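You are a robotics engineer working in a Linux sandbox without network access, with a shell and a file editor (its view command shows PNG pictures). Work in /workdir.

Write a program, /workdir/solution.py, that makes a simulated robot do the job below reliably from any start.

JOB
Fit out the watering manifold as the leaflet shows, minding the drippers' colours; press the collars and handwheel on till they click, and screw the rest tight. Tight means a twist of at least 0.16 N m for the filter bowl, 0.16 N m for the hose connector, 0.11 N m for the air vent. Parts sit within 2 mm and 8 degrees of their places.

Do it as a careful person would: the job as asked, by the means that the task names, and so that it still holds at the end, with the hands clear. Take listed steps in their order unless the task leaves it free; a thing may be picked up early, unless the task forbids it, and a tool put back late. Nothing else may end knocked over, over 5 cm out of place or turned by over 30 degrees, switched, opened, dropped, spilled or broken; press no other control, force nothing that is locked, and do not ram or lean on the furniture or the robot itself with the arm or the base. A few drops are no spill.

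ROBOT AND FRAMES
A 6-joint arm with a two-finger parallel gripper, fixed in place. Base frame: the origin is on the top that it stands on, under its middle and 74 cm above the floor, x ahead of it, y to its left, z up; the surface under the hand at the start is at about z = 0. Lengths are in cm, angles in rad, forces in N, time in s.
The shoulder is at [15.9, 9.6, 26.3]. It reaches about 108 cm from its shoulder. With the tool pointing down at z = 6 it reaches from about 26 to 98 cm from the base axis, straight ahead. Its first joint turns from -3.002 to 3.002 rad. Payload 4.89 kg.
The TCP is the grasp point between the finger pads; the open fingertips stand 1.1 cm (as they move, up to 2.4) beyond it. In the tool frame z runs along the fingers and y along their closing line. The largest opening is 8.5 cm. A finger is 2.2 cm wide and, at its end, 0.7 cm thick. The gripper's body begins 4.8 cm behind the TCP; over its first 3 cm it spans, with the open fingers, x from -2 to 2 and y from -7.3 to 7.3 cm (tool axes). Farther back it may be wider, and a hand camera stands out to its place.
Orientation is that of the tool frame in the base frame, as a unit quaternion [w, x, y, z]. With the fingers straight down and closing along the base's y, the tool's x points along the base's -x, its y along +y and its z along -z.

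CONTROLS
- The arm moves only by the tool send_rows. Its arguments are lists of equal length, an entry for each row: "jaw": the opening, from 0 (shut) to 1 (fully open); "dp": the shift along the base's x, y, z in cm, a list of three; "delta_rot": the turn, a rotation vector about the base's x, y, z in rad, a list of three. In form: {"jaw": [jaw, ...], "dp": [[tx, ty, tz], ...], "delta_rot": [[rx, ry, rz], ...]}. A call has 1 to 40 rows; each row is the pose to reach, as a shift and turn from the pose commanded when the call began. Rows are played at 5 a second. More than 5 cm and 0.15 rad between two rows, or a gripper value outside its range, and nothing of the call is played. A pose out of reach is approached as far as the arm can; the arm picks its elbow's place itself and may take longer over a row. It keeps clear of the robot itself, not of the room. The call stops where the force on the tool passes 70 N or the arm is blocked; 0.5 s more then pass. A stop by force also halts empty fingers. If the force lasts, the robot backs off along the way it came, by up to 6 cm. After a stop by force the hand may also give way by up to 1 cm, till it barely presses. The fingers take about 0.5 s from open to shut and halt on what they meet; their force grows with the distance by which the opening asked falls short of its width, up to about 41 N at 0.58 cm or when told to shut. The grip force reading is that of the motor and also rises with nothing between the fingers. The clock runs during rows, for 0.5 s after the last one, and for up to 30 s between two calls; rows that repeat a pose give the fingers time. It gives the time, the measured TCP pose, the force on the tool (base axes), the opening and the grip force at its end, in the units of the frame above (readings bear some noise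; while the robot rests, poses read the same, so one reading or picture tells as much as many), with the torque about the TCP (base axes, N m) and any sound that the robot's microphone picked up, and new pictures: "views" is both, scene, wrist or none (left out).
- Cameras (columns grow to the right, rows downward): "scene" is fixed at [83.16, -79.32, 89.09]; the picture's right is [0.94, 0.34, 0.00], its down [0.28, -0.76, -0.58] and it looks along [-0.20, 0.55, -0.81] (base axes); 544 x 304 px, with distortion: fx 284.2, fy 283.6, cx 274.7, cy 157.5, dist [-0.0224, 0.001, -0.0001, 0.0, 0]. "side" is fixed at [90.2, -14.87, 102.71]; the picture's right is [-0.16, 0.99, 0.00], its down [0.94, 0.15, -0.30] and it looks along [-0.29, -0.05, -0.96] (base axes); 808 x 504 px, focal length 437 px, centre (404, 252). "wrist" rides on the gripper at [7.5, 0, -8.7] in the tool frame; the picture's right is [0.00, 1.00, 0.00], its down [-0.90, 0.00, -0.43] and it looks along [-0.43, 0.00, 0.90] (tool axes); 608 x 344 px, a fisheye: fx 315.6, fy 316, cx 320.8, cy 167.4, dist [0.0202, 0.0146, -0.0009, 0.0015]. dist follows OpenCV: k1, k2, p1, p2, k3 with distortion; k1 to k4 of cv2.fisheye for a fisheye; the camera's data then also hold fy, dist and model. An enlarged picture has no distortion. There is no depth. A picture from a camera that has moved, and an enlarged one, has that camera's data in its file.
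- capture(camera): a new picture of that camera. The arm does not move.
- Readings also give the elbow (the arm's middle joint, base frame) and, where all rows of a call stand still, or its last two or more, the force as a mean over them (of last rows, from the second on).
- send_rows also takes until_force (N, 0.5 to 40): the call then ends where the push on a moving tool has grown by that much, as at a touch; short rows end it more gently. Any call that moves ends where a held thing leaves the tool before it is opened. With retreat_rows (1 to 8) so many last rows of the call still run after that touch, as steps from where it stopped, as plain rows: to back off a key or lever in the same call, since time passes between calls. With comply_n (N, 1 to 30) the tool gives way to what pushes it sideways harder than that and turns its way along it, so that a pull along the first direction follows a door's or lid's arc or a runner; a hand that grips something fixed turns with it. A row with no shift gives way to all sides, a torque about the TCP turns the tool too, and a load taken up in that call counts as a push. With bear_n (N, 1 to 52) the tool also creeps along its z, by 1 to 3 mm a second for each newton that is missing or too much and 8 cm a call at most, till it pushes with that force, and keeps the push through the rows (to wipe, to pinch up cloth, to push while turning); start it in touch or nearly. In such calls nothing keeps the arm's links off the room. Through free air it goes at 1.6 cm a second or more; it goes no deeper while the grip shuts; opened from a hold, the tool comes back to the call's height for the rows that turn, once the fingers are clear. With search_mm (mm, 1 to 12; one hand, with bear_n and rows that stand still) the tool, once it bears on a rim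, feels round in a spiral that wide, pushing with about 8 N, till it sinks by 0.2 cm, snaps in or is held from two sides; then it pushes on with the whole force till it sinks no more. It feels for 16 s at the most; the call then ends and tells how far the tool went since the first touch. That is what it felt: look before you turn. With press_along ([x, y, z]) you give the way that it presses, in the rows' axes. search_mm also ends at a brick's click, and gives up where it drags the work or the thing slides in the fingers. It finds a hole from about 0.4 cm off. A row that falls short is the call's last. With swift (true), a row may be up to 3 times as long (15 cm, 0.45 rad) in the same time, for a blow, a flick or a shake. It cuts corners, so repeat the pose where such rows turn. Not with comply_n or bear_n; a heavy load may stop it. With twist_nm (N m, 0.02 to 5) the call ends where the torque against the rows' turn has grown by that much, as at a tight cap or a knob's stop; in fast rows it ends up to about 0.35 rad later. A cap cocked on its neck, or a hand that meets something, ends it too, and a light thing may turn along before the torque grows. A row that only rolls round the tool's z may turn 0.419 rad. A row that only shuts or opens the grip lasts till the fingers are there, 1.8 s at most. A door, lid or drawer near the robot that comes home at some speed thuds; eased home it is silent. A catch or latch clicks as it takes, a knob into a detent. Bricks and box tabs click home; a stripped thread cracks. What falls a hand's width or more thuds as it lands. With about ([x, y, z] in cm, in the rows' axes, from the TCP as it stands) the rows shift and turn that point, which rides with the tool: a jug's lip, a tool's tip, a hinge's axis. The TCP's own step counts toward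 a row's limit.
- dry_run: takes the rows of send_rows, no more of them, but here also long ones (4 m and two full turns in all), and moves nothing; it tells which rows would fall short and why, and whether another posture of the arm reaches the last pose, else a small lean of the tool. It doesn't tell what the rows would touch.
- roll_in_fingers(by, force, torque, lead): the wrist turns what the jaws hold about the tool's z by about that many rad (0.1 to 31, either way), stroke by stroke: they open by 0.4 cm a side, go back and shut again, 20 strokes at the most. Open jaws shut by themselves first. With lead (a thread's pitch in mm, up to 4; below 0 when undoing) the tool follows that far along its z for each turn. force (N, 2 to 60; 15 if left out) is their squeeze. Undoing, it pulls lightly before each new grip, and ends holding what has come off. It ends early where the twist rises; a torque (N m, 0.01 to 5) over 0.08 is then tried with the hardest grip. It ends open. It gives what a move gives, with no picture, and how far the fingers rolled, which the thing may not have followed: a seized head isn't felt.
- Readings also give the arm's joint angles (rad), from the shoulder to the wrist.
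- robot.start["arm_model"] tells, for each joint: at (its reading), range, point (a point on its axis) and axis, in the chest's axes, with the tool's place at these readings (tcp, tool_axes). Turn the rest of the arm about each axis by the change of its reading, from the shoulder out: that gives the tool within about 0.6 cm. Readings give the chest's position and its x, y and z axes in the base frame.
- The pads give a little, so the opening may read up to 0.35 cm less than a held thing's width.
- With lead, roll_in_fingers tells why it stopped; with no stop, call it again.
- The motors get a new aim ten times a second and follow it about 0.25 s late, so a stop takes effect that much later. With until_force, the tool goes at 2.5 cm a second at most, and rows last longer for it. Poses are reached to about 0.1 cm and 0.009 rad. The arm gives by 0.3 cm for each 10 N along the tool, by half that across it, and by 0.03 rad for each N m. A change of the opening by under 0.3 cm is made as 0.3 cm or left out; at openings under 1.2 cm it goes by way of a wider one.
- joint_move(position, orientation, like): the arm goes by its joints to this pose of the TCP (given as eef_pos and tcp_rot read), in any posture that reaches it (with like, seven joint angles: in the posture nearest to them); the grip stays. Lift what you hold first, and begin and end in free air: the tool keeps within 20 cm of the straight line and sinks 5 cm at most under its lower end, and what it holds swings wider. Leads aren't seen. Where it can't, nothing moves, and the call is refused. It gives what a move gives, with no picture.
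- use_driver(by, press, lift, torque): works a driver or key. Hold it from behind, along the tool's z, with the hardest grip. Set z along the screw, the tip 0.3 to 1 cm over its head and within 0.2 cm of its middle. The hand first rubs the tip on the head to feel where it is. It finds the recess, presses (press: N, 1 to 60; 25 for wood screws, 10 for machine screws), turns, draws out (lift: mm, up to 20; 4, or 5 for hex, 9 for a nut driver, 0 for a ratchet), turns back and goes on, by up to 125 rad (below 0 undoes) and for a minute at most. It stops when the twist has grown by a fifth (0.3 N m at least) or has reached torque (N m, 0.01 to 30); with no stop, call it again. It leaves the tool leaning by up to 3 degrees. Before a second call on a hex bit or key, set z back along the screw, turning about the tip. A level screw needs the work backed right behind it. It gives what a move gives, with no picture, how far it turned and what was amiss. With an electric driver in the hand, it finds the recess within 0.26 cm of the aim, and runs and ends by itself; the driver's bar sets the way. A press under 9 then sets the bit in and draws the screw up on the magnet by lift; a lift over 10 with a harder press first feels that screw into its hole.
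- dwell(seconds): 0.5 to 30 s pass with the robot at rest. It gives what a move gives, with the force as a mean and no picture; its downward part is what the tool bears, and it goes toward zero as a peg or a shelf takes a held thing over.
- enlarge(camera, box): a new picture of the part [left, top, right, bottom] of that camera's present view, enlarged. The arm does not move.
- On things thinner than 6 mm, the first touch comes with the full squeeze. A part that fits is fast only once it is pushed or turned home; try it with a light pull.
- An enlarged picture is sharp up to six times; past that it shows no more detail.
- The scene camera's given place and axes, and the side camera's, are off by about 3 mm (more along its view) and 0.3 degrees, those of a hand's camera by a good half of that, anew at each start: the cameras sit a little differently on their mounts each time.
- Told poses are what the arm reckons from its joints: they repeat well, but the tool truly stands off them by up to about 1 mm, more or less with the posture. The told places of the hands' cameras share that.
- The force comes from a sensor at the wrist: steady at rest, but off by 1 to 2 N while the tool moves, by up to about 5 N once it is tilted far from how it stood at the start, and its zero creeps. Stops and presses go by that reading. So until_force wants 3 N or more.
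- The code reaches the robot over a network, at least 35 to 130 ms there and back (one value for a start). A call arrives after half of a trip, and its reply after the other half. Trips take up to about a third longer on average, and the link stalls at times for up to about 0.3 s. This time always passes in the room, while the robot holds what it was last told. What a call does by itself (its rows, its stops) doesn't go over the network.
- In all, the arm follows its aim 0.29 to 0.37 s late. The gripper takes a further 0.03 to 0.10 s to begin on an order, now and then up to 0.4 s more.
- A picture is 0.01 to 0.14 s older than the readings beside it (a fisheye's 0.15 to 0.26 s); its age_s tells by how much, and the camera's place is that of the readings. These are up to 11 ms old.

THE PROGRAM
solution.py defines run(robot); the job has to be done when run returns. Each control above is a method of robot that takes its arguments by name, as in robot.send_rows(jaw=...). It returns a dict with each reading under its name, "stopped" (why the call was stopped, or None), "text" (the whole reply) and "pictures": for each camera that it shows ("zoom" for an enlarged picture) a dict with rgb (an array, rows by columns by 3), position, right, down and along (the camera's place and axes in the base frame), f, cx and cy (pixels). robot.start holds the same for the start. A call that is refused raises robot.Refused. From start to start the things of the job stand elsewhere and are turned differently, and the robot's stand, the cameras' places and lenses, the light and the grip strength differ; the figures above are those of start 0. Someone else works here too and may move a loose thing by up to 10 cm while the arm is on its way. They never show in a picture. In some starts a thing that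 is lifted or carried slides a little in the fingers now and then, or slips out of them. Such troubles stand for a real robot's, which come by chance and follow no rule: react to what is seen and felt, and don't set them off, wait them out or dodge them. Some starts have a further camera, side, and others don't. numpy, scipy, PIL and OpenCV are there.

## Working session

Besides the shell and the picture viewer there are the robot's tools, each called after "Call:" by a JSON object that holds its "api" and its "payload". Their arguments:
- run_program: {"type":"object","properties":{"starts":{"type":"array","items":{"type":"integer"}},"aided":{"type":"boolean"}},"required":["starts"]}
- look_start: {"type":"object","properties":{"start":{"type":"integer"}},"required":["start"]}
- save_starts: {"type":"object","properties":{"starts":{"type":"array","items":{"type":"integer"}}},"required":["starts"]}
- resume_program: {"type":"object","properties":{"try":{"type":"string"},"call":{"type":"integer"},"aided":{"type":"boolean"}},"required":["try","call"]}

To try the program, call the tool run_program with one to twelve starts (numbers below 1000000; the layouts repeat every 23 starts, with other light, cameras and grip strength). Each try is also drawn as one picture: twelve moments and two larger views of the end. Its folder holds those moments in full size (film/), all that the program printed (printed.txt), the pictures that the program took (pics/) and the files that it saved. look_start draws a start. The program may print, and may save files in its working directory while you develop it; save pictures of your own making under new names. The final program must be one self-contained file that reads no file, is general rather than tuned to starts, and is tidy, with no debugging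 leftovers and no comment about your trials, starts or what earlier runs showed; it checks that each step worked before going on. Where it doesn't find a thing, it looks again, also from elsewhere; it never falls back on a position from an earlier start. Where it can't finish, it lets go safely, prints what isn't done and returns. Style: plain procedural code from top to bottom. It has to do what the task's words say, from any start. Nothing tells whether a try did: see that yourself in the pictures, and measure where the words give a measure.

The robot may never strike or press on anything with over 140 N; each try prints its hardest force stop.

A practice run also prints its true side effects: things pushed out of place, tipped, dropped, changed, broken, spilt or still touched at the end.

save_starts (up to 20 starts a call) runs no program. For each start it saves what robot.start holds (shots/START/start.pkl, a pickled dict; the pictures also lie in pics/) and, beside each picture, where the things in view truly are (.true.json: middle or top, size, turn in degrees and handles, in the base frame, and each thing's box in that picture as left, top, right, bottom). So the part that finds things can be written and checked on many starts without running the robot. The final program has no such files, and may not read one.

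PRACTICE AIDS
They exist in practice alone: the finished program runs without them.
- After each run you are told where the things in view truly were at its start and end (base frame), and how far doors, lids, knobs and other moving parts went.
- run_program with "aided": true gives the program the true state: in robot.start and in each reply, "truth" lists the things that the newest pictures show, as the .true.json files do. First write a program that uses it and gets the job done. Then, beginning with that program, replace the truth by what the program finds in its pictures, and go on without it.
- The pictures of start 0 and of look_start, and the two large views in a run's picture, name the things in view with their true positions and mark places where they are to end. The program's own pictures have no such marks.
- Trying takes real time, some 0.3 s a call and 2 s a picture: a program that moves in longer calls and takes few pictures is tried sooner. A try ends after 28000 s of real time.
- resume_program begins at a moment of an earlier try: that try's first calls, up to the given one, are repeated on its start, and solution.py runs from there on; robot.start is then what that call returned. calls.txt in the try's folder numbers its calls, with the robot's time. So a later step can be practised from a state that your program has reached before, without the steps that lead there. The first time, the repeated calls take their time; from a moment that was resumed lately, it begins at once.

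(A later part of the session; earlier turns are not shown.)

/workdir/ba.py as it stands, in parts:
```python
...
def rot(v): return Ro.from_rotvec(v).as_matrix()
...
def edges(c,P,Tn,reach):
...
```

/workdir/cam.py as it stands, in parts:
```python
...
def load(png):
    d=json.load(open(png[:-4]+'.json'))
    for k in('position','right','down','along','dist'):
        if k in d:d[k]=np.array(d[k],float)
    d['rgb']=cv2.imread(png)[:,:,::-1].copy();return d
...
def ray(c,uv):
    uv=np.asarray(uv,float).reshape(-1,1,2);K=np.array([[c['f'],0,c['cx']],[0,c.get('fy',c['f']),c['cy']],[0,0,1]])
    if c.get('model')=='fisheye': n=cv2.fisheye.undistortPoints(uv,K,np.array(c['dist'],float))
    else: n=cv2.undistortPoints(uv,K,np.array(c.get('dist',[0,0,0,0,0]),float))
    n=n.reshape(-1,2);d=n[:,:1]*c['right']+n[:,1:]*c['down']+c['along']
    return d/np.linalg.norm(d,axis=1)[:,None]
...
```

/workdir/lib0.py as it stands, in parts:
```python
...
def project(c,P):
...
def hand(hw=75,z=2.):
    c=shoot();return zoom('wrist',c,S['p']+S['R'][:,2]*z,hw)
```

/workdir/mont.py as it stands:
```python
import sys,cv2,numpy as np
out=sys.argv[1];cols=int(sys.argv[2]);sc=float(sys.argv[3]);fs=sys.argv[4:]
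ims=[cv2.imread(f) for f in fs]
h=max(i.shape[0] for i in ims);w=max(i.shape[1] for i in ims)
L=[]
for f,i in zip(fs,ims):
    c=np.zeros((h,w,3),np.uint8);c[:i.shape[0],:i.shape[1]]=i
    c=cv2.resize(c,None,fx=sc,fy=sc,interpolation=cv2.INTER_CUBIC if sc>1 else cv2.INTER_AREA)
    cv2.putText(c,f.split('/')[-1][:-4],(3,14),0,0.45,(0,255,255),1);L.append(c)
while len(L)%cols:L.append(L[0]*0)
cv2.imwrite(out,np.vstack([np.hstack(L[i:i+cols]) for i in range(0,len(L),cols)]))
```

```bash
cd /workdir; D=$(ls -d runs/* | tail -1); echo $D; cat $D/printed.txt | cut -c1-260; python3 mont.py pics/m.png 5 0.55 $(ls $D/pics/*_zoom.png)
```

```text
runs/010_start4
touch 8.5 1.10 8.5 [57.99, -45.03, 1.1] F [-0.1, -0.1, 1.0] M [0.02, 0.02, 0.01] gap 8.51 0.1 {'stopped': "stopped in row 16: the force on the tool changed by as much as was asked; the commanded pose now lies on the row's line, as far along as the tool got", '
touch 5 2.09 14.0 [57.99, -45.08, 2.09] F [-0.6, -0.6, 0.9] M [0.1, -0.05, 0.01] gap 5.01 0.2 {'stopped': "stopped in row 12: the force on the tool changed by as much as was asked; the commanded pose now lies on the row's line, as far along as the tool got", '
touch 2.8 2.36 19.4 [57.97, -44.99, 2.37] F [-0.8, 0.2, 0.4] M [-0.03, -0.11, 0.03] gap 2.8 0.0 {'stopped': "stopped in row 11: the force on the tool changed by as much as was asked; the commanded pose now lies on the row's line, as far along as the tool got",
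touch 1.2 2.42 24.6 [58.02, -45.01, 2.43] F [-0.5, -0.7, 0.6] M [0.12, -0.07, 0.01] gap 1.2 0.0 {'stopped': "stopped in row 10: the force on the tool changed by as much as was asked; the commanded pose now lies on the row's line, as far along as the tool got",
touch 0 2.39 30.0 [57.99, -45.01, 2.38] F [-0.6, -0.1, 1.3] M [0.01, -0.08, 0.01] gap 0.0 38.9 {'stopped': "stopped in row 11: the force on the tool changed by as much as was asked; the commanded pose now lies on the row's line, as far along as the tool got", 
at dripper 43.5 [51.84, -0.43, 4.45] F [-0.6, -0.8, -0.1] M [0.11, -0.08, 0.01] gap 2.49 0.1 {}
gripped 45.5 [51.84, -0.42, 4.46] F [-0.3, -1.1, -0.1] M [0.17, -0.04, 0.01] gap 1.23 50.6 {'mean force': [-0.58, -1.03, -0.14]}
lifted 47.9 [51.83, -0.4, 5.89] F [-0.3, -0.8, -0.6] M [0.1, -0.04, 0.0] gap 1.23 50.4 {'mean force': [-0.22, -0.56, -0.32]}
ins 55.3 [60.43, -28.48, 8.61] F [-0.1, -0.1, 0.5] M [0.02, 0.01, 0.01] gap 1.23 50.8 {}
ins 56.7 [60.41, -28.45, 8.41] F [-0.4, -0.5, 0.6] M [0.08, -0.05, 0.0] gap 1.23 50.6 {}
ins 58.0 [60.41, -28.45, 8.14] F [-0.5, -0.9, 0.2] M [0.13, -0.07, 0.01] gap 1.23 50.7 {}
ins 59.4 [60.42, -28.47, 7.93] F [-0.7, -0.9, -0.4] M [0.14, -0.1, 0.02] gap 1.23 50.8 {}
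ins 60.8 [60.42, -28.46, 7.64] F [-1.0, -1.0, 0.4] M [0.16, -0.12, 0.02] gap 1.23 50.7 {}
ins 62.2 [60.43, -28.49, 7.44] F [-1.0, 0.4, 3.2] M [0.02, -0.06, 0.01] gap 1.23 50.5 {}
ins 63.5 [60.43, -28.49, 7.44] F [-2.4, 1.3, 7.4] M [0.05, -0.05, 0.02] gap 1.23 50.4 {}
ins 64.9 [60.44, -28.5, 7.44] F [-4.0, 2.3, 14.6] M [0.13, 0.1, 0.02] gap 1.23 50.8 {}
ins 66.3 [60.46, -28.51, 7.43] F [-5.0, 3.1, 19.3] M [0.12, 0.09, -0.01] gap 1.23 50.8 {}
open 68.5 [60.45, -28.51, 7.43] F [-0.7, 0.3, 0.0] M [-0.04, -0.1, 0.01] gap 2.6 0.0 {'mean force': [-0.56, 0.1, 0.15]}
collar 78.9 [51.13, -12.03, 2.71] F [-0.7, -1.2, -0.6] M [0.17, -0.08, 0.01] gap 0.0 41.0 {'mean force': [-0.6, -0.95, -0.64]}
on 88.8 [60.39, -28.49, 10.17] F [-0.7, -0.3, 1.0] M [0.07, -0.05, 0.0] gap 0.0 41.0 {'stopped': "stopped in row 5: the force on the tool changed by as much as was asked; the commanded pose now lies on the row's line, as far along as the tool got", 'stopped in
press 90.2 [60.4, -28.49, 10.16] F [-1.2, 0.2, 4.4] M [0.09, -0.01, 0.0] gap 0.0 41.0 {}
press 91.5 [60.43, -28.52, 10.15] F [-2.7, 1.5, 11.8] M [0.06, 0.01, 0.0] gap 0.0 40.5 {}
press 92.9 [60.42, -28.52, 10.14] F [-3.7, 2.0, 17.1] M [0.13, 0.02, 0.0] gap 0.0 40.7 {}
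press 94.3 [60.46, -28.51, 10.18] F [-4.3, 2.5, 23.1] M [0.17, 0.07, 0.0] gap 0.0 40.2 {}
press 95.6 [60.41, -28.5, 10.19] F [-6.3, 3.7, 31.9] M [0.19, 0.04, 0.03] gap 0.0 41.3 {}
press 97.0 [60.51, -28.56, 10.15] F [-4.1, 3.2, 34.2] M [0.18, 0.08, 0.01] gap 0.0 40.7 {}
press 98.4 [60.57, -28.63, 10.17] F [-3.5, 2.8, 40.2] M [0.12, 0.01, 0.0] gap 0.0 40.1 {}
press 99.7 [60.58, -28.68, 10.17] F [-4.1, 2.7, 44.8] M [0.17, -0.03, 0.01] gap 0.0 40.9 {}
press 101.1 [60.62, -28.68, 10.17] F [-4.0, 2.9, 49.2] M [0.1, 0.0, 0.01] gap 0.0 40.6 {}
open 105.3 [60.44, -28.53, 10.27] F [-0.3, -0.6, -0.1] M [0.09, -0.03, 0.0] gap 4.0 0.0 {'mean force': [-0.13, -0.55, -0.26]}
push 111.5 [59.4, -23.13, 2.65] F [-1.6, 0.3, -0.2] M [0.02, -0.15, -0.01] gap 0.0 40.4 {'stopped': "stopped in row 8: the force on the tool changed by as much as was asked; the commanded pose now lies on the row's line, as far along as the tool got", 'stopped
```

View /workdir/pics/m.png

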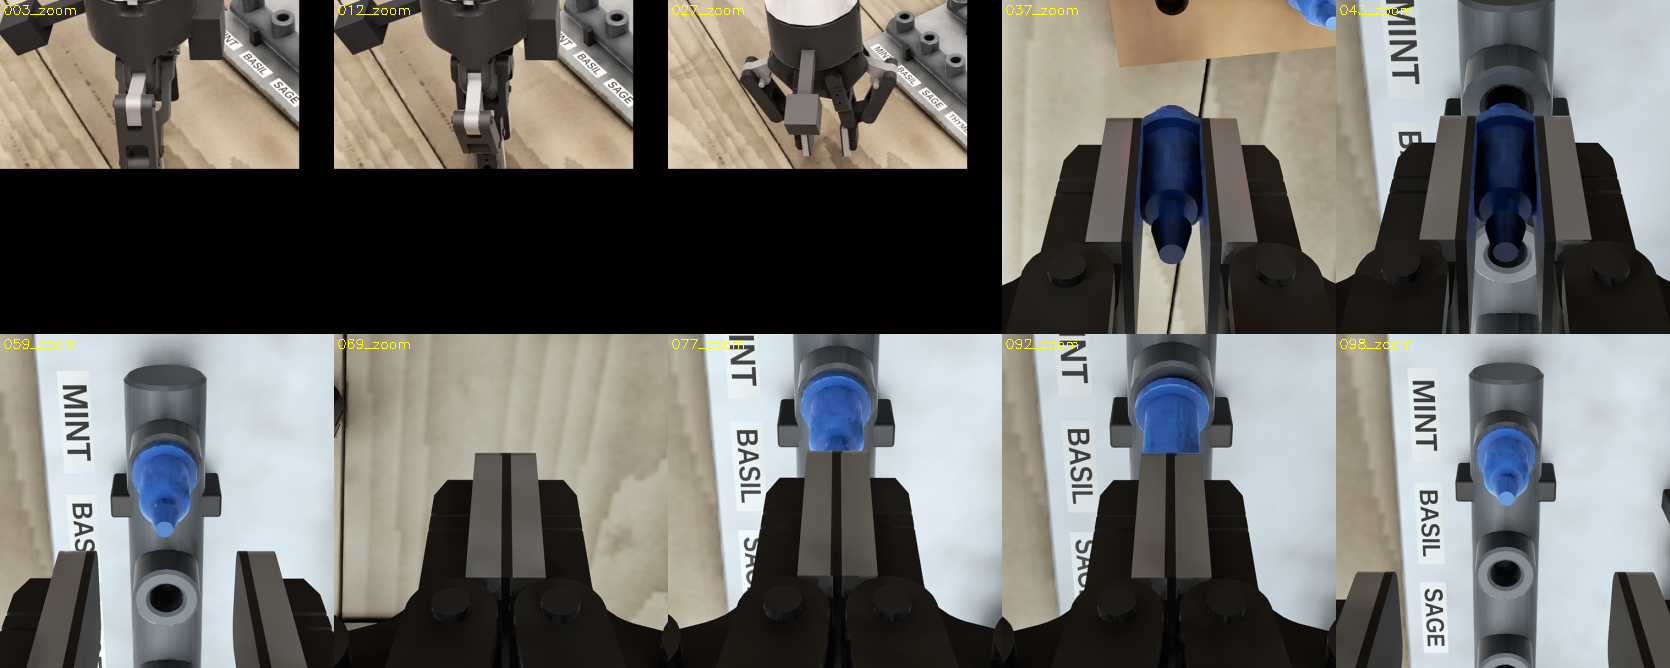

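```bash
cd /workdir; python3 - <<'E'
from ba import *
def down(h): return rot([0,0,h])@np.diag([-1.,1,-1])
ims=[]
for f,p,h,ax in (('runs/010_start4/pics/027_zoom.png',[58,-45,4],1.8,1),('runs/010_start4/pics/012_zoom.png',[58,-45,4],.23,0),('runs/007_start12/pics/033_zoom.png',[38,0,14],3.0,1),('runs/007_start12/pics/030_zoom.png',[38,0,14],1.57,0)):
    c=load(f);R=down(h);k=16
    a,z=np.meshgrid(np.arange(-12*k,12*k)/k,np.arange(-20*k,4*k)/k)
    P=np.array(p)+a[...,None]*R[:,ax]+z[...,None]*R[:,2]
    u=project(c,P).astype(np.float32);im=cv2.remap(c['rgb'][:,:,::-1],u[...,0],u[...,1],cv2.INTER_CUBIC)
    im=(255*(im/255.)**.6).astype(np.uint8)
    for i in range(0,24,2): 
        im[i*k,::3]=(0,255,255) if i!=20 else (0,0,255);im[::3,i*k]=(0,255,255) if i!=12 else (0,0,255)
    ims.append(im)
cv2.imwrite('pics/m.png',np.hstack(ims))
# wrist view of shut fingers
c=load('runs/010_start4/pics/069_zoom.png');R=down(np.radians(-38.6));p=np.array([51.13,-12.05,14])
for n,(u,v),x in (('tip',(473,453),1.1),('tip',(538,453),1.1),('padtop',(467,576),1.1),('back',(446,481),.65),('back',(435,495),.65),('back2',(422,580),.65),('pin',(451,605),1.4),('kn',(412,600),1.35)):
    d=R.T@ray(c,[(u-334)/.55,(v-334)/.55])[0];o=R.T@(c['position']-p);print(n,o+d*(x-o[0])/d[0])
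E
```

```text
tip [ 1.1   -0.568  1.76 ]
tip [1.1   0.62  1.768]
padtop [ 1.1   -0.49  -1.541]
back [ 0.65  -1.058  1.518]
back [ 0.65  -1.214  1.071]
back2 [ 0.65  -1.187 -1.114]
pin [ 1.4   -0.633 -2.418]
kn [ 1.35 -1.14 -2.28]
```

View /workdir/pics/m.png

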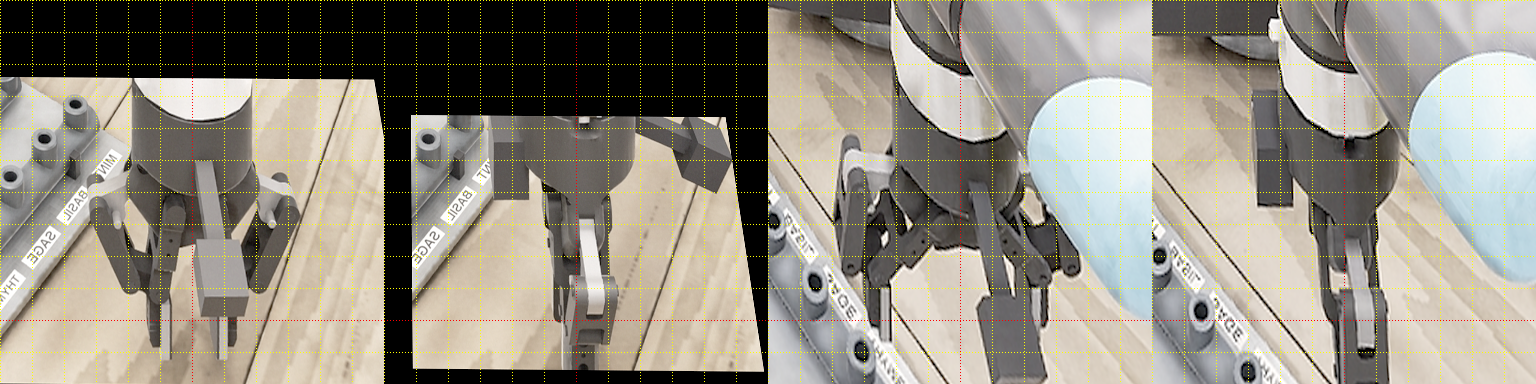

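```bash
mkdir -p /workdir/src; cd /workdir; cat > src/a_head.py <<'E'
"""Fit out the watering manifold in the order that its leaflet shows.

Lengths are in cm, angles in rad, forces in N. A pose is a pair (rotation matrix, origin). Every
part is a solid of revolution, which is found by its colour and then measured by fitting its
outline to the edges in a picture of the hand's camera.
"""
from types import SimpleNamespace as Record

import cv2
import numpy as np

UP = np.array([0.0, 0.0, 1.0])
LEVEL = np.eye(3)

# ---------------------------------------------------------------------------------------------
# The kit

# Profiles as (radius, height) from the foot upward: the outside, then the bore.
SHAPES = {
    'dripper': ([(.45, 0), (.45, 1.0), (.85, 1.0), (.85, 1.27), (.62, 1.3), (.62, 2.92), (.46, 3.12),
                 (.24, 3.12), (.24, 3.52), (.34, 3.61), (.2, 4.22)], []),
    'collar': ([(1.41, 0), (1.41, 1.6)], [(1.1, 0), (1.1, 1.3), (.69, 1.3), (.69, 1.6)]),
    'hose connector': ([(1.39, 0), (1.39, 1.6), (.79, 1.7), (.79, 2.4), (.65, 2.42), (.65, 2.74),
                        (.79, 2.8), (.6, 4.0)], []),
    'air vent': ([(1.24, 0), (1.24, 2.4), (1.0, 2.8), (.4, 2.9), (.4, 3.3)], []),
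    'handwheel': ([(1.09, 0), (1.09, 1.4), (1.78, 1.4), (1.78, 2.3), (1.58, 2.5)], []),
    'filter seal': ([(1.88, 0), (1.88, .8)], [(1.24, 0), (1.24, .68), (1.36, .8)]),
    'filter screen': ([(1.19, 0), (1.19, .8), (1.15, .8), (1.15, 4.2), (1.19, 4.2), (1.19, 5.0)],
                      [(.74, 0), (.74, 4.88)]),
    'filter bowl': ([(2.57, 0), (2.57, 1.6), (2.38, 1.62), (2.38, 7.3), (2.0, 7.75)], []),
    'port': ([(1.04, 3.4), (1.04, 4.42), (.94, 4.58)], [(.5, 3.4), (.5, 4.48), (.61, 4.58)]),
    'inlet': ([(1.3, 3.0), (1.3, 3.7), (.9, 3.7), (.83, 5.0)], []),
    'valve': ([(1.29, 3.0), (1.29, 3.98), (1.21, 4.08), (.4, 4.1), (.4, 5.16), (.3, 5.26)], []),
    'head': ([(2.61, 3.0), (2.61, 3.45), (2.0, 3.5), (2.0, 4.65), (1.18, 4.7), (1.18, 5.25), (.7, 5.35),
              (.7, 6.6), (.55, 6.77)], []),
    'vent stub': ([(1.0, 3.3), (1.0, 3.75), (.62, 3.78), (.53, 4.85)], []),
}
# The corners of each profile that show as an edge.
RIMS = {
    'dripper': [2, 3, 4, 5, 6, 9, 10], 'collar': [0, 1, 2, 5], 'hose connector': [0, 1, 2, 6, 7],
    'air vent': [0, 1, 2, 3, 4], 'handwheel': [0, 2, 3, 4], 'filter seal': [0, 1, 2, 3, 4],
    'filter screen': [0, 1, 4, 5, 7], 'filter bowl': [0, 1, 2], 'port': [1, 2, 4], 'inlet': [1, 3],
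    'valve': [1, 4, 5], 'head': [1, 2, 3, 4, 5, 6, 7, 8], 'vent stub': [1, 3],
}

# The manifold's frame: x runs along its ports from MINT to OLIVE, y away from the labels.
PORTS = [(-10.5 + 4.2 * k, -3.4) for k in range(6)]
INLET, VALVE, HEAD, VENT = (-10.5, 4.0), (-4.6, 4.0), (2.8, 4.22), (10.5, 4.01)
FITTINGS = [('port', at) for at in PORTS] + [('inlet', INLET), ('valve', VALVE), ('head', HEAD),
                                             ('vent stub', VENT)]
BOARD = (13.45, 7.35, 1.1)                 # half length, half width and height of its base
LEAFLET = (21.0, 29.7, 0.52, 0.8)          # half width, length, lean and height of the lower edge

E
cat > src/b_vision.py <<'E'

# ---------------------------------------------------------------------------------------------
# Geometry

def turn(vector):
    return cv2.Rodrigues(np.asarray(vector, float))[0]


def turn_vector(rotation):
    return cv2.Rodrigues(rotation)[0].ravel()


def yawed(angle):
    return turn([0, 0, angle])


def unit(vectors):
    return vectors / (np.linalg.norm(vectors, axis=-1, keepdims=True) + 1e-12)


def wrap(angle):
    return (angle + np.pi) % (2 * np.pi) - np.pi


def to_world(pose, points):
    return np.asarray(points, float) @ pose[0].T + pose[1]


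def to_local(pose, points):
    return (np.asarray(points, float) - pose[1]) @ pose[0]


def compose(outer, inner):
    return outer[0] @ inner[0], to_world(outer, inner[1])


def relative(outer, pose):
    return outer[0].T @ pose[0], to_local(outer, pose[1])


def standing(xy, z=0.0, yaw=0.0):
    return yawed(yaw), np.array([xy[0], xy[1], z], float)


def lean_of(pose):
    """The angle between a pose's z axis and the vertical."""
    return np.arccos(np.clip(pose[0][2, 2], -1, 1))


def height_of(shape):
    return SHAPES[shape][0][-1][1]


def radius_of(shape):
    return max(r for r, _ in SHAPES[shape][0])


def tip_length(gap):
    """How far the fingertips stand beyond the TCP at this opening."""
    return np.sqrt(32.5 - (gap / 2 - 0.6) ** 2) - 3.28


def leaflet_points(across, up):
    """Points of the leaflet's face, in the frame under the middle of its lower edge."""
    across, up = np.broadcast_arrays(np.asarray(across, float), np.asarray(up, float))
    return np.stack([across, up * np.sin(LEAFLET[2]), LEAFLET[3] + up * np.cos(LEAFLET[2])], -1)


# ---------------------------------------------------------------------------------------------
# Pictures

def make_view(picture, hand=None, gap=None):
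    """A picture with its camera; hand and gap are given where the camera rides on the hand."""
    axes = np.array([picture['right'], picture['down'], picture['along']], float).T
    left, _, right = np.linalg.svd(axes)
    tone = cv2.GaussianBlur(100 * np.log(picture['rgb'].astype(np.float32) + 25), (0, 0), 0.7)
    dx, dy = (cv2.Sobel(tone, -1, a, b, scale=0.125) for a, b in ((1, 0), (0, 1)))
    return Record(pose=(left @ right, np.array(picture['position'], float)), rgb=picture['rgb'], tone=tone,
                  slopes=np.dstack([(dx * dx).sum(2), (dx * dy).sum(2), (dy * dy).sum(2)]),
                  focal=np.array([picture['f'], picture.get('fy', picture['f'])]),
                  centre=np.array([picture['cx'], picture['cy']]) - 0.5,
                  dist=np.array(picture.get('dist', np.zeros(5)), float),
                  fisheye=picture.get('model') == 'fisheye', hand=hand, gap=gap, size=picture['rgb'].shape[1::-1])


def project(view, points):
    local = to_local(view.pose, points)
    flat = local[..., :2] / np.maximum(local[..., 2:], 1e-3)
    r, k = np.linalg.norm(flat, axis=-1, keepdims=True) + 1e-12, view.dist
    if view.fisheye:
        a = np.arctan(r)
        flat = flat / r * a * (1 + a ** 2 * (k[0] + a ** 2 * (k[1] + a ** 2 * (k[2] + a ** 2 * k[3]))))
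    else:
        r = np.minimum(r, 1.5)
        flat = flat * (1 + r ** 2 * (k[0] + r ** 2 * k[1]))
    return np.clip(flat * view.focal + view.centre, -3000, 3000)


def rays(view, pixels):
    flat = ((np.asarray(pixels, float) - view.centre) / view.focal).reshape(-1, 1, 2)
    undistort = cv2.fisheye.undistortPoints if view.fisheye else cv2.undistortPoints
    flat = undistort(flat, np.eye(3), view.dist).reshape(-1, 2)
    return unit(np.c_[flat, np.ones(len(flat))] @ view.pose[0].T)


def on_plane(view, pixels, z):
    """Where the rays through these pixels come down to the height z."""
    along = rays(view, pixels)
    return view.pose[1] + along * ((z - view.pose[1][2]) / np.minimum(along[:, 2:], -0.05))


def pixels_per_cm(view, point):
    return view.focal[0] / np.linalg.norm(point - view.pose[1])


def sample(image, pixels):
    """The image's values at a two-dimensional array of pixels."""
    return cv2.remap(image, pixels.astype(np.float32), None, cv2.INTER_LINEAR, borderMode=cv2.BORDER_REPLICATE)


def behind_box(eye, points, low, high):
    """Which points have the box low..high between them and the eye."""
    way = points - eye
    way = np.where(np.abs(way) < 1e-9, 1e-9, way)
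    a, b = (np.array(low) - eye) / way, (np.array(high) - eye) / way
    enter, leave = np.minimum(a, b).max(-1), np.maximum(a, b).min(-1)
    return (enter < leave) & (enter < 1) & (leave > 0)


def in_sight(view, points):
    """Which points are inside the picture and not behind the fingers."""
    pixels = project(view, points)
    seen = ((pixels > 3) & (pixels < np.array(view.size) - 4)).all(-1)
    if view.hand is not None:
        eye, local = to_local(view.hand, view.pose[1]), to_local(view.hand, points)
        inner, tip = view.gap / 2, tip_length(view.gap)
        for mirror in ([1, 1, 1], [1, -1, 1]):
            for low, high in (((-1.1, inner - .03, tip - 4), (1.1, inner + .75, tip)),
                              ((-.8, inner + .5, tip - 4), (.8, inner + 1.45, tip - .6)),
                              ((-2, inner - .1, -9), (2, inner + 3.2, tip - 3.9))):
                seen &= ~behind_box(eye * mirror, local * mirror, low, high)
    return seen


# ---------------------------------------------------------------------------------------------
# Outlines and fitting them

def outline(shape, eye):
    """Points and tangents on a solid's rims and flanks, for an eye given in its own frame."""
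    outside, bore = SHAPES[shape]
    points, tangents = [], []
    for r, z in np.array(outside + bore)[RIMS[shape]]:
        a = np.linspace(0, 2 * np.pi, int(10 + 22 * r), endpoint=False)
        points.append(np.c_[r * np.cos(a), r * np.sin(a), np.full(len(a), z)])
        tangents.append(np.c_[-np.sin(a), np.cos(a), 0 * a])
    for (r0, z0), (r1, z1) in zip(outside, outside[1:]):
        if z1 - z0 < 0.35:
            continue
        graze = (r0 + (eye[2] - z0) * (r1 - r0) / (z1 - z0)) / (np.hypot(eye[0], eye[1]) + 1e-6)
        for side in (1, -1) if abs(graze) < 0.9 else ():
            a = np.arctan2(eye[1], eye[0]) + side * np.arccos(graze)
            ends = np.array([[r * np.cos(a), r * np.sin(a), z] for r, z in ((r0, z0), (r1, z1))])
            line, along = line_points(*ends, 0.3)
            points.append(line)
            tangents.append(along)
    return np.vstack(points), np.vstack(tangents)


def line_points(start, end, step):
    count = max(1, int(np.linalg.norm(end - start) / step))
    points = start + (np.arange(count)[:, None] + 0.5) / count * (end - start)
    return points, np.tile(unit(end - start), (count, 1))


def polygon_points(corners, step):
    corners = np.array(corners, float)
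    sides = [line_points(a, b, step) for a, b in zip(corners, np.roll(corners, -1, 0))]
    return np.vstack([s[0] for s in sides]), np.vstack([s[1] for s in sides])


def behind_solid(shape, eye, points):
    """Which points a solid hides from the eye; all are given in the solid's frame."""
    outside, bore = (np.array(p, float).reshape(-1, 2) for p in SHAPES[shape])
    way = unit(eye - points)
    middle = np.array([0, 0, outside[[0, -1], 1].mean()])
    bulk = np.linalg.norm(outside - [0, middle[2]], axis=1).max()
    ahead = ((middle - points) * way).sum(1)
    near = (np.linalg.norm(points + way * ahead[:, None] - middle, axis=1) < bulk) & (ahead > -bulk)
    first = np.maximum(ahead[near] - bulk, 0.05)
    steps = first[:, None] + (ahead[near] + bulk - first)[:, None] * np.linspace(0, 1, 40) ** 1.5
    path = points[near, None] + way[near, None] * steps[..., None]
    r, z = np.hypot(path[..., 0], path[..., 1]), path[..., 2]
    inside = r < np.interp(z, outside[:, 1] + 1e-6 * np.arange(len(outside)), outside[:, 0], 0, 0) - 0.01
    if len(bore):
        inside &= r > np.interp(z, bore[:, 1] + 1e-6 * np.arange(len(bore)), bore[:, 0]) + 0.01
    near[near] = inside.any(1)
    return near


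def visible_edges(view, pose, model):
    """The points and tangents of a model's edges that this view shows, in the base frame.

    A model has solids and screens, as (shape, pose in the model), and may have straight lines.
    Screens only hide what lies behind them."""
    eye = to_local(pose, view.pose[1])
    pieces = [model.lines] if model.lines else []
    for shape, place in model.solids:
        points, tangents = outline(shape, to_local(place, eye))
        pieces.append((to_world(place, points), tangents @ place[0].T))
    points, tangents = (np.vstack(column) for column in zip(*pieces))
    seen = in_sight(view, to_world(pose, points))
    for shape, place in model.solids + model.screens:
        seen[seen] = ~behind_solid(shape, to_local(place, eye), to_local(place, points[seen]))
    return to_world(pose, points[seen]), tangents[seen] @ pose[0].T


def make_model(solids=(), screens=(), lines=None):
    return Record(solids=list(solids), screens=list(screens), lines=lines)


def picture_normals(view, points, tangents):
    pixels = project(view, points)
    along = unit(project(view, points + 0.01 * tangents) - pixels)
    return pixels, along, along[:, ::-1] * [-1, 1]


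def edge_strength(view, pixels, normals):
    """How clearly the picture has an edge across these normals, from -1 to 1."""
    xx, xy, yy = np.moveaxis(sample(view.slopes, pixels), -1, 0)
    across = np.maximum(xx * normals[:, 0] ** 2 + 2 * xy * normals.prod(1) + yy * normals[:, 1] ** 2, 0)
    across, along = np.sqrt(across), np.sqrt(np.maximum(xx + yy - across, 0))
    return (across - along) / (across + along + 9)


def edge_offsets(view, points, tangents, reach):
    """For each outline point: how many pixels off the picture's edge is, how clear that edge is,
    and how a shift of the point moves it across the edge."""
    pixels, along, normals = picture_normals(view, points, tangents)
    steps = np.arange(-reach - 1, reach + 1.01, 0.5)
    across = pixels[:, None] + normals[:, None] * steps[:, None]
    tone = sum(sample(view.tone, across + k * along[:, None]) for k in (-1, 0, 1)) / 3
    slope = np.linalg.norm(tone[:, 2:] - tone[:, :-2], axis=2)
    before, here, after, steps = slope[:, :-2], slope[:, 1:-1], slope[:, 2:], steps[2:-2]
    merit = np.sqrt(here) * (here >= after) * (here > before) * np.exp(-0.5 * (steps / (0.6 * reach)) ** 2)
    best = np.arange(len(points)), merit.argmax(1)
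    bend = np.minimum(before[best] - 2 * here[best] + after[best], -1e-6)
    offsets = steps[best[1]] + np.clip(0.25 * (before[best] - after[best]) / bend, -0.5, 0.5)
    clarity = np.clip((here[best] - 2) / 8, 0, 1) * (merit[best] > 0)
    gains = np.stack([((project(view, points + 0.01 * e) - pixels) * normals).sum(1) / 0.01 for e in LEVEL], 1)
    return offsets, clarity, gains


def nudged(pose, step, pivot=(0, 0, 0)):
    """The pose after a shift and a turn about a pivot, all given in its own frame."""
    rotation = turn(step[3:])
    return compose(pose, (rotation, step[:3] + pivot - rotation @ pivot))


def slide(view, pose, model, spans, pivot=(0, 0, 0)):
    """The pose on a grid of shifts and turns (spans, in its own frame) that lies best on edges."""
    points, tangents = visible_edges(view, pose, model)
    if len(points) < 8:
        return pose
    keep = slice(None, None, 1 + len(points) // 250)
    normals = picture_normals(view, points[keep], tangents[keep])[2]
    arms = to_local(pose, points[keep]) - pivot
    pitch = 1.6 / pixels_per_cm(view, points.mean(0))
    pitches = [pitch] * 3 + [pitch / np.linalg.norm(arms, axis=1).mean()] * 3
    axes = [np.linspace(-s, s, 2 * min(int(np.ceil(s / p)), 12) + 1) for s, p in zip(spans, pitches)]
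    steps = np.stack(np.meshgrid(*axes), -1).reshape(-1, 6)
    moved = arms + pivot + steps[:, None, :3] + np.cross(steps[:, None, 3:], arms)
    score = edge_strength(view, project(view, to_world(pose, moved)), normals).mean(1)
    return nudged(pose, steps[score.argmax()], pivot)


def fit(view, pose, model, slack, reaches=(3, 2, 1.5, 1.5), pivot=(0, 0, 0)):
    """Fit a model's pose to the picture's edges; slack is how free each shift and turn is.

    Gives the pose and the share of the visible outline that then lies on an edge."""
    stiffness, total = np.diag(1 / np.maximum(slack, 1e-5) ** 2), np.zeros(6)
    for reach in reaches:
        points, tangents = visible_edges(view, pose, model)
        if len(points) < 15:
            return pose, 0.0
        offsets, clarity, gains = edge_offsets(view, points, tangents, reach)
        gains = gains @ pose[0]
        gains = np.c_[gains, np.cross(to_local(pose, points) - pivot, gains)]
        step = np.zeros(6)
        for _ in range(3):
            weights = clarity / (1 + ((offsets - gains @ step) / (0.35 * reach)) ** 2)
            step = np.linalg.solve(gains.T @ (gains * weights[:, None]) + stiffness,
                                   gains.T @ (weights * offsets) - stiffness @ total)
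        pose, total = nudged(pose, step, pivot), total + step
    pixels, _, normals = picture_normals(view, points, tangents)
    crisp = edge_strength(view, (pixels + normals * offsets[:, None])[None], normals)[0] > 0.12
    return pose, float(np.mean(crisp * np.exp(-0.5 * ((offsets - gains @ step) / 0.7) ** 2)))


def remount(view, mount):
    """Correct a view of the hand's camera for how that camera really sits on the hand."""
    rotation, origin = view.hand
    view.pose = (turn(rotation @ mount[3:]) @ view.pose[0], view.pose[1] + rotation @ mount[:3])


def calibrate(views, pose, model):
    """Fit the manifold's pose and the mounting error of the hand's camera to several views at once."""
    stiffness = np.diag(1 / np.array([1, 1, .03, 1e-4, 1e-4, .1, .15, .15, .15, .003, .003, .003]) ** 2)
    total = np.zeros(12)
    for reach in (5, 4, 3, 2, 1.5, 1.5, 1.5):
        rows = []
        for view in views:
            points, tangents = visible_edges(view, pose, model)
            offsets, clarity, gains = edge_offsets(view, points, tangents, reach)
            rows.append(np.c_[gains @ pose[0], np.cross(points - pose[1], gains) @ pose[0], -gains @ view.hand[0],
                              -np.cross(points - view.pose[1], gains) @ view.hand[0], offsets, clarity])
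        rows = np.vstack(rows)
        gains, offsets, clarity, step = rows[:, :12], rows[:, 12], rows[:, 13], np.zeros(12)
        for _ in range(4):
            weights = 0.3 * clarity / (1 + ((offsets - gains @ step) / (0.35 * reach)) ** 2)
            step = np.linalg.solve(gains.T @ (gains * weights[:, None]) + stiffness,
                                   gains.T @ (weights * offsets) - stiffness @ total)
        pose, total = nudged(pose, step[:6]), total + step
        for view in views:
            remount(view, step[6:])
    return pose, total[6:]


# ---------------------------------------------------------------------------------------------
# Finding the manifold and the leaflet

def tones(view):
    """Brightness and warmth (red against blue) of each pixel."""
    tone = view.tone / 100
    return tone.mean(2), tone[..., 0] - tone[..., 2]


def sweep(view, image, points, xs, ys, yaws):
    """The image's mean over a group of points, for each place and yaw of the thing that has them.
    xs and ys are in steps of 1 cm. Points that are out of sight count as the image's mean."""
    points = np.array(points, float)
    pad = int(np.linalg.norm(points[:, :2], axis=1).max()) + 2
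    grid = np.stack(np.meshgrid(np.arange(xs[0] - pad, xs[-1] + pad + 1, 0.5),
                                np.arange(ys[0] - pad, ys[-1] + pad + 1, 0.5), indexing='ij'), -1)
    total = np.zeros((len(yaws), len(xs), len(ys)), np.float32)
    for z in np.unique(points[:, 2]):
        plane = np.dstack([grid, np.full(grid.shape[:2], z)])
        layer = np.where(in_sight(view, plane), sample(image, project(view, plane)), image.mean())
        for k, yaw in enumerate(yaws):
            for i, j in np.rint(2 * ((points[points[:, 2] == z] @ yawed(yaw).T)[:, :2] + pad)).astype(int):
                total[k] += layer[i:i + 2 * len(xs):2, j:j + 2 * len(ys):2]
    return total / len(points)


def best_places(score, xs, ys, yaws, count):
    """The poses at the highest separate peaks of a sweep's score."""
    for _ in range(count):
        k, i, j = np.unravel_index(score.argmax(), score.shape)
        yield standing((xs[i], ys[j]), yaw=yaws[k])
        score[np.abs(wrap(yaws - yaws[k])) < 0.4, max(i - 4, 0):i + 5, max(j - 4, 0):j + 5] = -np.inf


def manifold_model(fitted=(), with_board=False):
    """The manifold's edges, with the parts fitted so far as (shape, pose on the manifold)."""
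    x, y, z = BOARD
    lines = polygon_points([(-x, -y, z), (x, -y, z), (x, y, z), (-x, y, z)], 0.4) if with_board else None
    return make_model([(shape, standing(at)) for shape, at in FITTINGS] + list(fitted), lines=lines)


def spot_manifold(view, middle, span, fitted=()):
    """Search a square of the table for the manifold: a pale board with dark pipes on wood."""
    xs, ys = (np.arange(-span, span + 1.0) + round(m) for m in middle[:2])
    yaws = np.radians(np.arange(-180, 180, 5))
    bright, warm = tones(view)
    wood = wood_tone(view) / 100
    brass = np.clip(warm - (wood[0] - wood[2]), 0, 0.6)
    grey = np.clip(1 - warm / (wood[0] - wood[2]), 0, 0.8) - brass
    along = np.arange(-12, 12.1, 2)
    board = [(x, y, 1.1) for x in along for y in (-6.4, 0.3) if y < 0 or x < 9]
    pipes = [(x, y, 3.3) for x in along[1:-1] for y in (-3.4, 4.0) if y < 0 or abs(x - VALVE[0]) > 2]
    pipes += [(10.5, y, 3.3) for y in (-1.5, 0.3, 2)]
    around = polygon_points([(-15.3, -9.2, 0), (15.3, -9.2, 0), (15.3, 9.2, 0), (-15.3, 9.2, 0)], 3)[0]

    def mean(image, points):
        return sweep(view, image, points, xs, ys, yaws)
    score = (mean(grey, board + pipes) - mean(grey, around) + 0.4 * mean(brass, [VALVE + (4.0,)])
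             + 0.6 * np.clip(mean(bright, board) - mean(bright, pipes), -0.5, 0.5))
    found = [fit_manifold(view, pose, fitted) for pose in best_places(score, xs, ys, yaws, 3)]
    return max(found, key=lambda f: f[1])


def fit_manifold(view, pose, fitted=()):
    """Fit the manifold from a pose that may be about a centimetre off."""
    model = manifold_model(fitted, with_board=True)
    pose = slide(view, pose, model, (1.0, 1.0, 0, 0, 0, 0.06))
    return fit(view, pose, model, (1, 1, 0.03, 0, 0, 0.1))


def spot_leaflet(view, manifold):
    """Search behind the manifold for the leaflet: a white sheet with two dark drawings at its foot."""
    middle = to_world(manifold, (0, 20, 0))
    xs, ys = (np.arange(-22, 23.0) + round(m) for m in middle[:2])
    yaws = np.arctan2(manifold[0][1, 0], manifold[0][0, 0]) + np.radians(np.arange(-50, 51, 2.5))
    bright, warm = tones(view)
    wood = wood_tone(view) / 100
    white = np.clip(1 - warm / (wood[0] - wood[2]), 0, 0.7) + np.clip(bright - wood.mean(), -0.6, 0.3)
    rungs, columns = np.array([0.7, 5, 10, 15, 20]), np.arange(-20, 21, 4)
    sheet = np.vstack([leaflet_points(columns, 0.7), leaflet_points(columns, 20)]
                      + [leaflet_points(x, rungs) for x in (-20.2, 20.2)])
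    dark = np.vstack([leaflet_points(x, (2.5, 5)) for x in (9, 12, 15, 18)] + [leaflet_points((-3, 0, 2), 4)])
    beside = np.vstack([leaflet_points(x, rungs) for x in (-22.5, 22.5)] + [[(x, -1.5, 0) for x in columns]])

    def mean(points):
        return sweep(view, white, points, xs, ys, yaws)
    half, length = LEAFLET[:2]
    model = make_model(lines=polygon_points(leaflet_points((-half, half, half, -half), (0, 0, length, length)), 0.7))
    found = []
    for pose in best_places(mean(sheet) - 0.6 * mean(beside) - 0.4 * mean(dark), xs, ys, yaws, 2):
        pose = slide(view, pose, model, (1.5, 1.5, 0, 0, 0, 0.05))
        found.append(fit(view, pose, model, (1, 1, 0.1, 0.003, 0, 0.1)))
    return max(found, key=lambda f: f[1])


def wood_tone(view):
    """The tone of the table's wood in this picture: the commonest light brown."""
    tone = view.tone[::3, ::3].reshape(-1, 3)
    warmth, redness, bright = tone[:, 0] - tone[:, 2], tone[:, 0] - tone[:, 1], tone.mean(1)
    brown = (warmth > 8) & (warmth < 60) & (redness > 0.15 * warmth) & (redness < 0.8 * warmth) & (bright > 450)
    if brown.sum() < 200:
        return np.array([525.0, 516.0, 503.0])
    brown &= bright >= np.percentile(bright[brown], 30)
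    return np.median(tone[brown], 0)

E
cat > dev.py <<'E'
import glob,json,pickle,time,os,sys
import numpy as np,cv2
np.set_printoptions(precision=3,suppress=True,linewidth=200)
exec(''.join(open(f).read() for f in sorted(glob.glob('/workdir/src/[a-y]_*.py'))))
import cam as _cam
things,start=_cam.things,_cam.start
CT=np.array([[0,1,0],[-.9022,0,-.4313],[-.4313,0,.9022]])
def wview(f,gap=8.5):
    c=_cam.load(f);W=np.array([c['right'],c['down'],c['along']]).T;R=W@CT
    return make_view(c,(R,c['position']-R@[7.5,0,-8.7]),gap)
def draw(im,view,pose,model,col=(255,0,255),k=1):
    for p in project(view,visible_edges(view,pose,model)[0]): cv2.circle(im,(int((p[0]+.5)*k*8-4),int((p[1]+.5)*k*8-4)),5,col,-1,cv2.LINE_AA,3)
def tile(ims,cols,out='/workdir/pics/m.png',size=None):
    if size: ims=[cv2.resize(i,size,interpolation=cv2.INTER_AREA) for i in ims]
    ims=list(ims)
    while len(ims)%cols: ims.append(ims[0]*0)
    cv2.imwrite(out,np.vstack([np.hstack(ims[i:i+cols]) for i in range(0,len(ims),cols)]))
def yaw_of(p): return np.degrees(np.arctan2(p[0][1,0],p[0][0,0]))
E
cat > t1.py <<'E'
from dev import *
for s in range(23):
    d=start(s);m=[t for t in things(s) if 'manif' in t['name']][0];o=f'{s} '
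    for c in('scene','side'):
        v=make_view(d['pictures'][c]);t=time.time();p,q=spot_manifold(v,(45,0),60)
        o+=f"| {c} err {np.linalg.norm(p[1][:2]-m['centre'][:2]):.1f} {yaw_of(p)-m['yaw']:.0f} q {q:.2f} {time.time()-t:.1f}s wood {wood_tone(v).round()} "
    print(o)
E
python3 t1.py
```

```text
0 | scene err 0.3 0 q 0.53 0.3s wood [521. 518. 510.] | side err 0.3 0 q 0.57 0.3s wood [537. 527. 514.] 
1 | scene err 0.6 -0 q 0.49 0.3s wood [499. 490. 478.] | side err 0.5 -0 q 0.72 0.3s wood [518. 506. 493.] 
2 | scene err 0.6 -0 q 0.49 0.3s wood [538. 530. 513.] | side err 0.5 -0 q 0.73 0.3s wood [517. 505. 488.] 
3 | scene err 0.4 1 q 0.46 0.3s wood [539. 536. 529.] | side err 0.6 1 q 0.71 0.3s wood [529. 526. 520.] 
4 | scene err 0.6 0 q 0.46 0.3s wood [531. 520. 505.] | side err 0.2 0 q 0.68 0.3s wood [516. 501. 484.] 
5 | scene err 0.1 1 q 0.43 0.3s wood [525. 519. 508.] | side err 0.3 0 q 0.71 0.3s wood [522. 516. 505.] 
6 | scene err 0.7 1 q 0.48 0.3s wood [525. 517. 503.] | side err 0.3 0 q 0.69 0.3s wood [535. 523. 508.] 
7 | scene err 0.7 -0 q 0.51 0.3s wood [537. 531. 521.] | side err 0.6 0 q 0.72 0.3s wood [523. 514. 500.] 
8 | scene err 0.2 0 q 0.49 0.3s wood [527. 523. 511.] | side err 0.2 0 q 0.45 0.3s wood [534. 523. 507.] 
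9 | scene err 0.9 -0 q 0.45 0.3s wood [518. 511. 498.] | side err 0.2 -0 q 0.76 0.3s wood [510. 503. 490.] 
10 | scene err 1.7 0 q 0.44 0.3s wood [513. 508. 497.] | side err 0.6 0 q 0.64 0.3s wood [522. 516. 506.] 
11 | scene err 0.7 0 q 0.60 0.3s wood [524. 514. 498.] | side err 0.2 0 q 0.57 0.3s wood [515. 506. 492.] 
12 | scene err 0.6 -0 q 0.48 0.3s wood [536. 529. 520.] | side err 0.7 0 q 0.57 0.3s wood [547. 542. 534.] 
13 | scene err 0.2 1 q 0.42 0.3s wood [528. 522. 510.] | side err 0.1 0 q 0.68 0.3s wood [531. 522. 509.] 
14 | scene err 0.9 1 q 0.40 0.3s wood [537. 527. 518.] | side err 0.6 0 q 0.60 0.3s wood [516. 508. 499.] 
15 | scene err 0.4 1 q 0.50 0.3s wood [551. 539. 527.] | side err 0.7 0 q 0.56 0.3s wood [550. 539. 528.] 
16 | scene err 0.5 -0 q 0.43 0.3s wood [519. 511. 500.] | side err 0.5 -0 q 0.78 0.3s wood [516. 505. 494.] 
17 | scene err 0.3 -0 q 0.45 0.3s wood [526. 521. 516.] | side err 0.2 -1 q 0.60 0.3s wood [528. 516. 508.] 
18 | scene err 0.2 0 q 0.53 0.3s wood [522. 513. 504.] | side err 0.4 -0 q 0.59 0.3s wood [520. 511. 502.] 
19 | scene err 0.1 -0 q 0.50 0.3s wood [540. 535. 529.] | side err 67.8 207 q 0.21 0.3s wood [538. 528. 518.] 
20 | scene err 0.6 1 q 0.52 0.3s wood [527. 521. 513.] | side err 0.5 1 q 0.67 0.3s wood [527. 518. 509.] 
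21 | scene err 1.5 -0 q 0.45 0.3s wood [545. 534. 523.] | side err 0.5 0 q 0.59 0.3s wood [538. 532. 522.] 
22 | scene err 0.3 -0 q 0.46 0.3s wood [539. 530. 519.] | side err 0.8 -0 q 0.53 0.3s wood [528. 520. 508.] 
```

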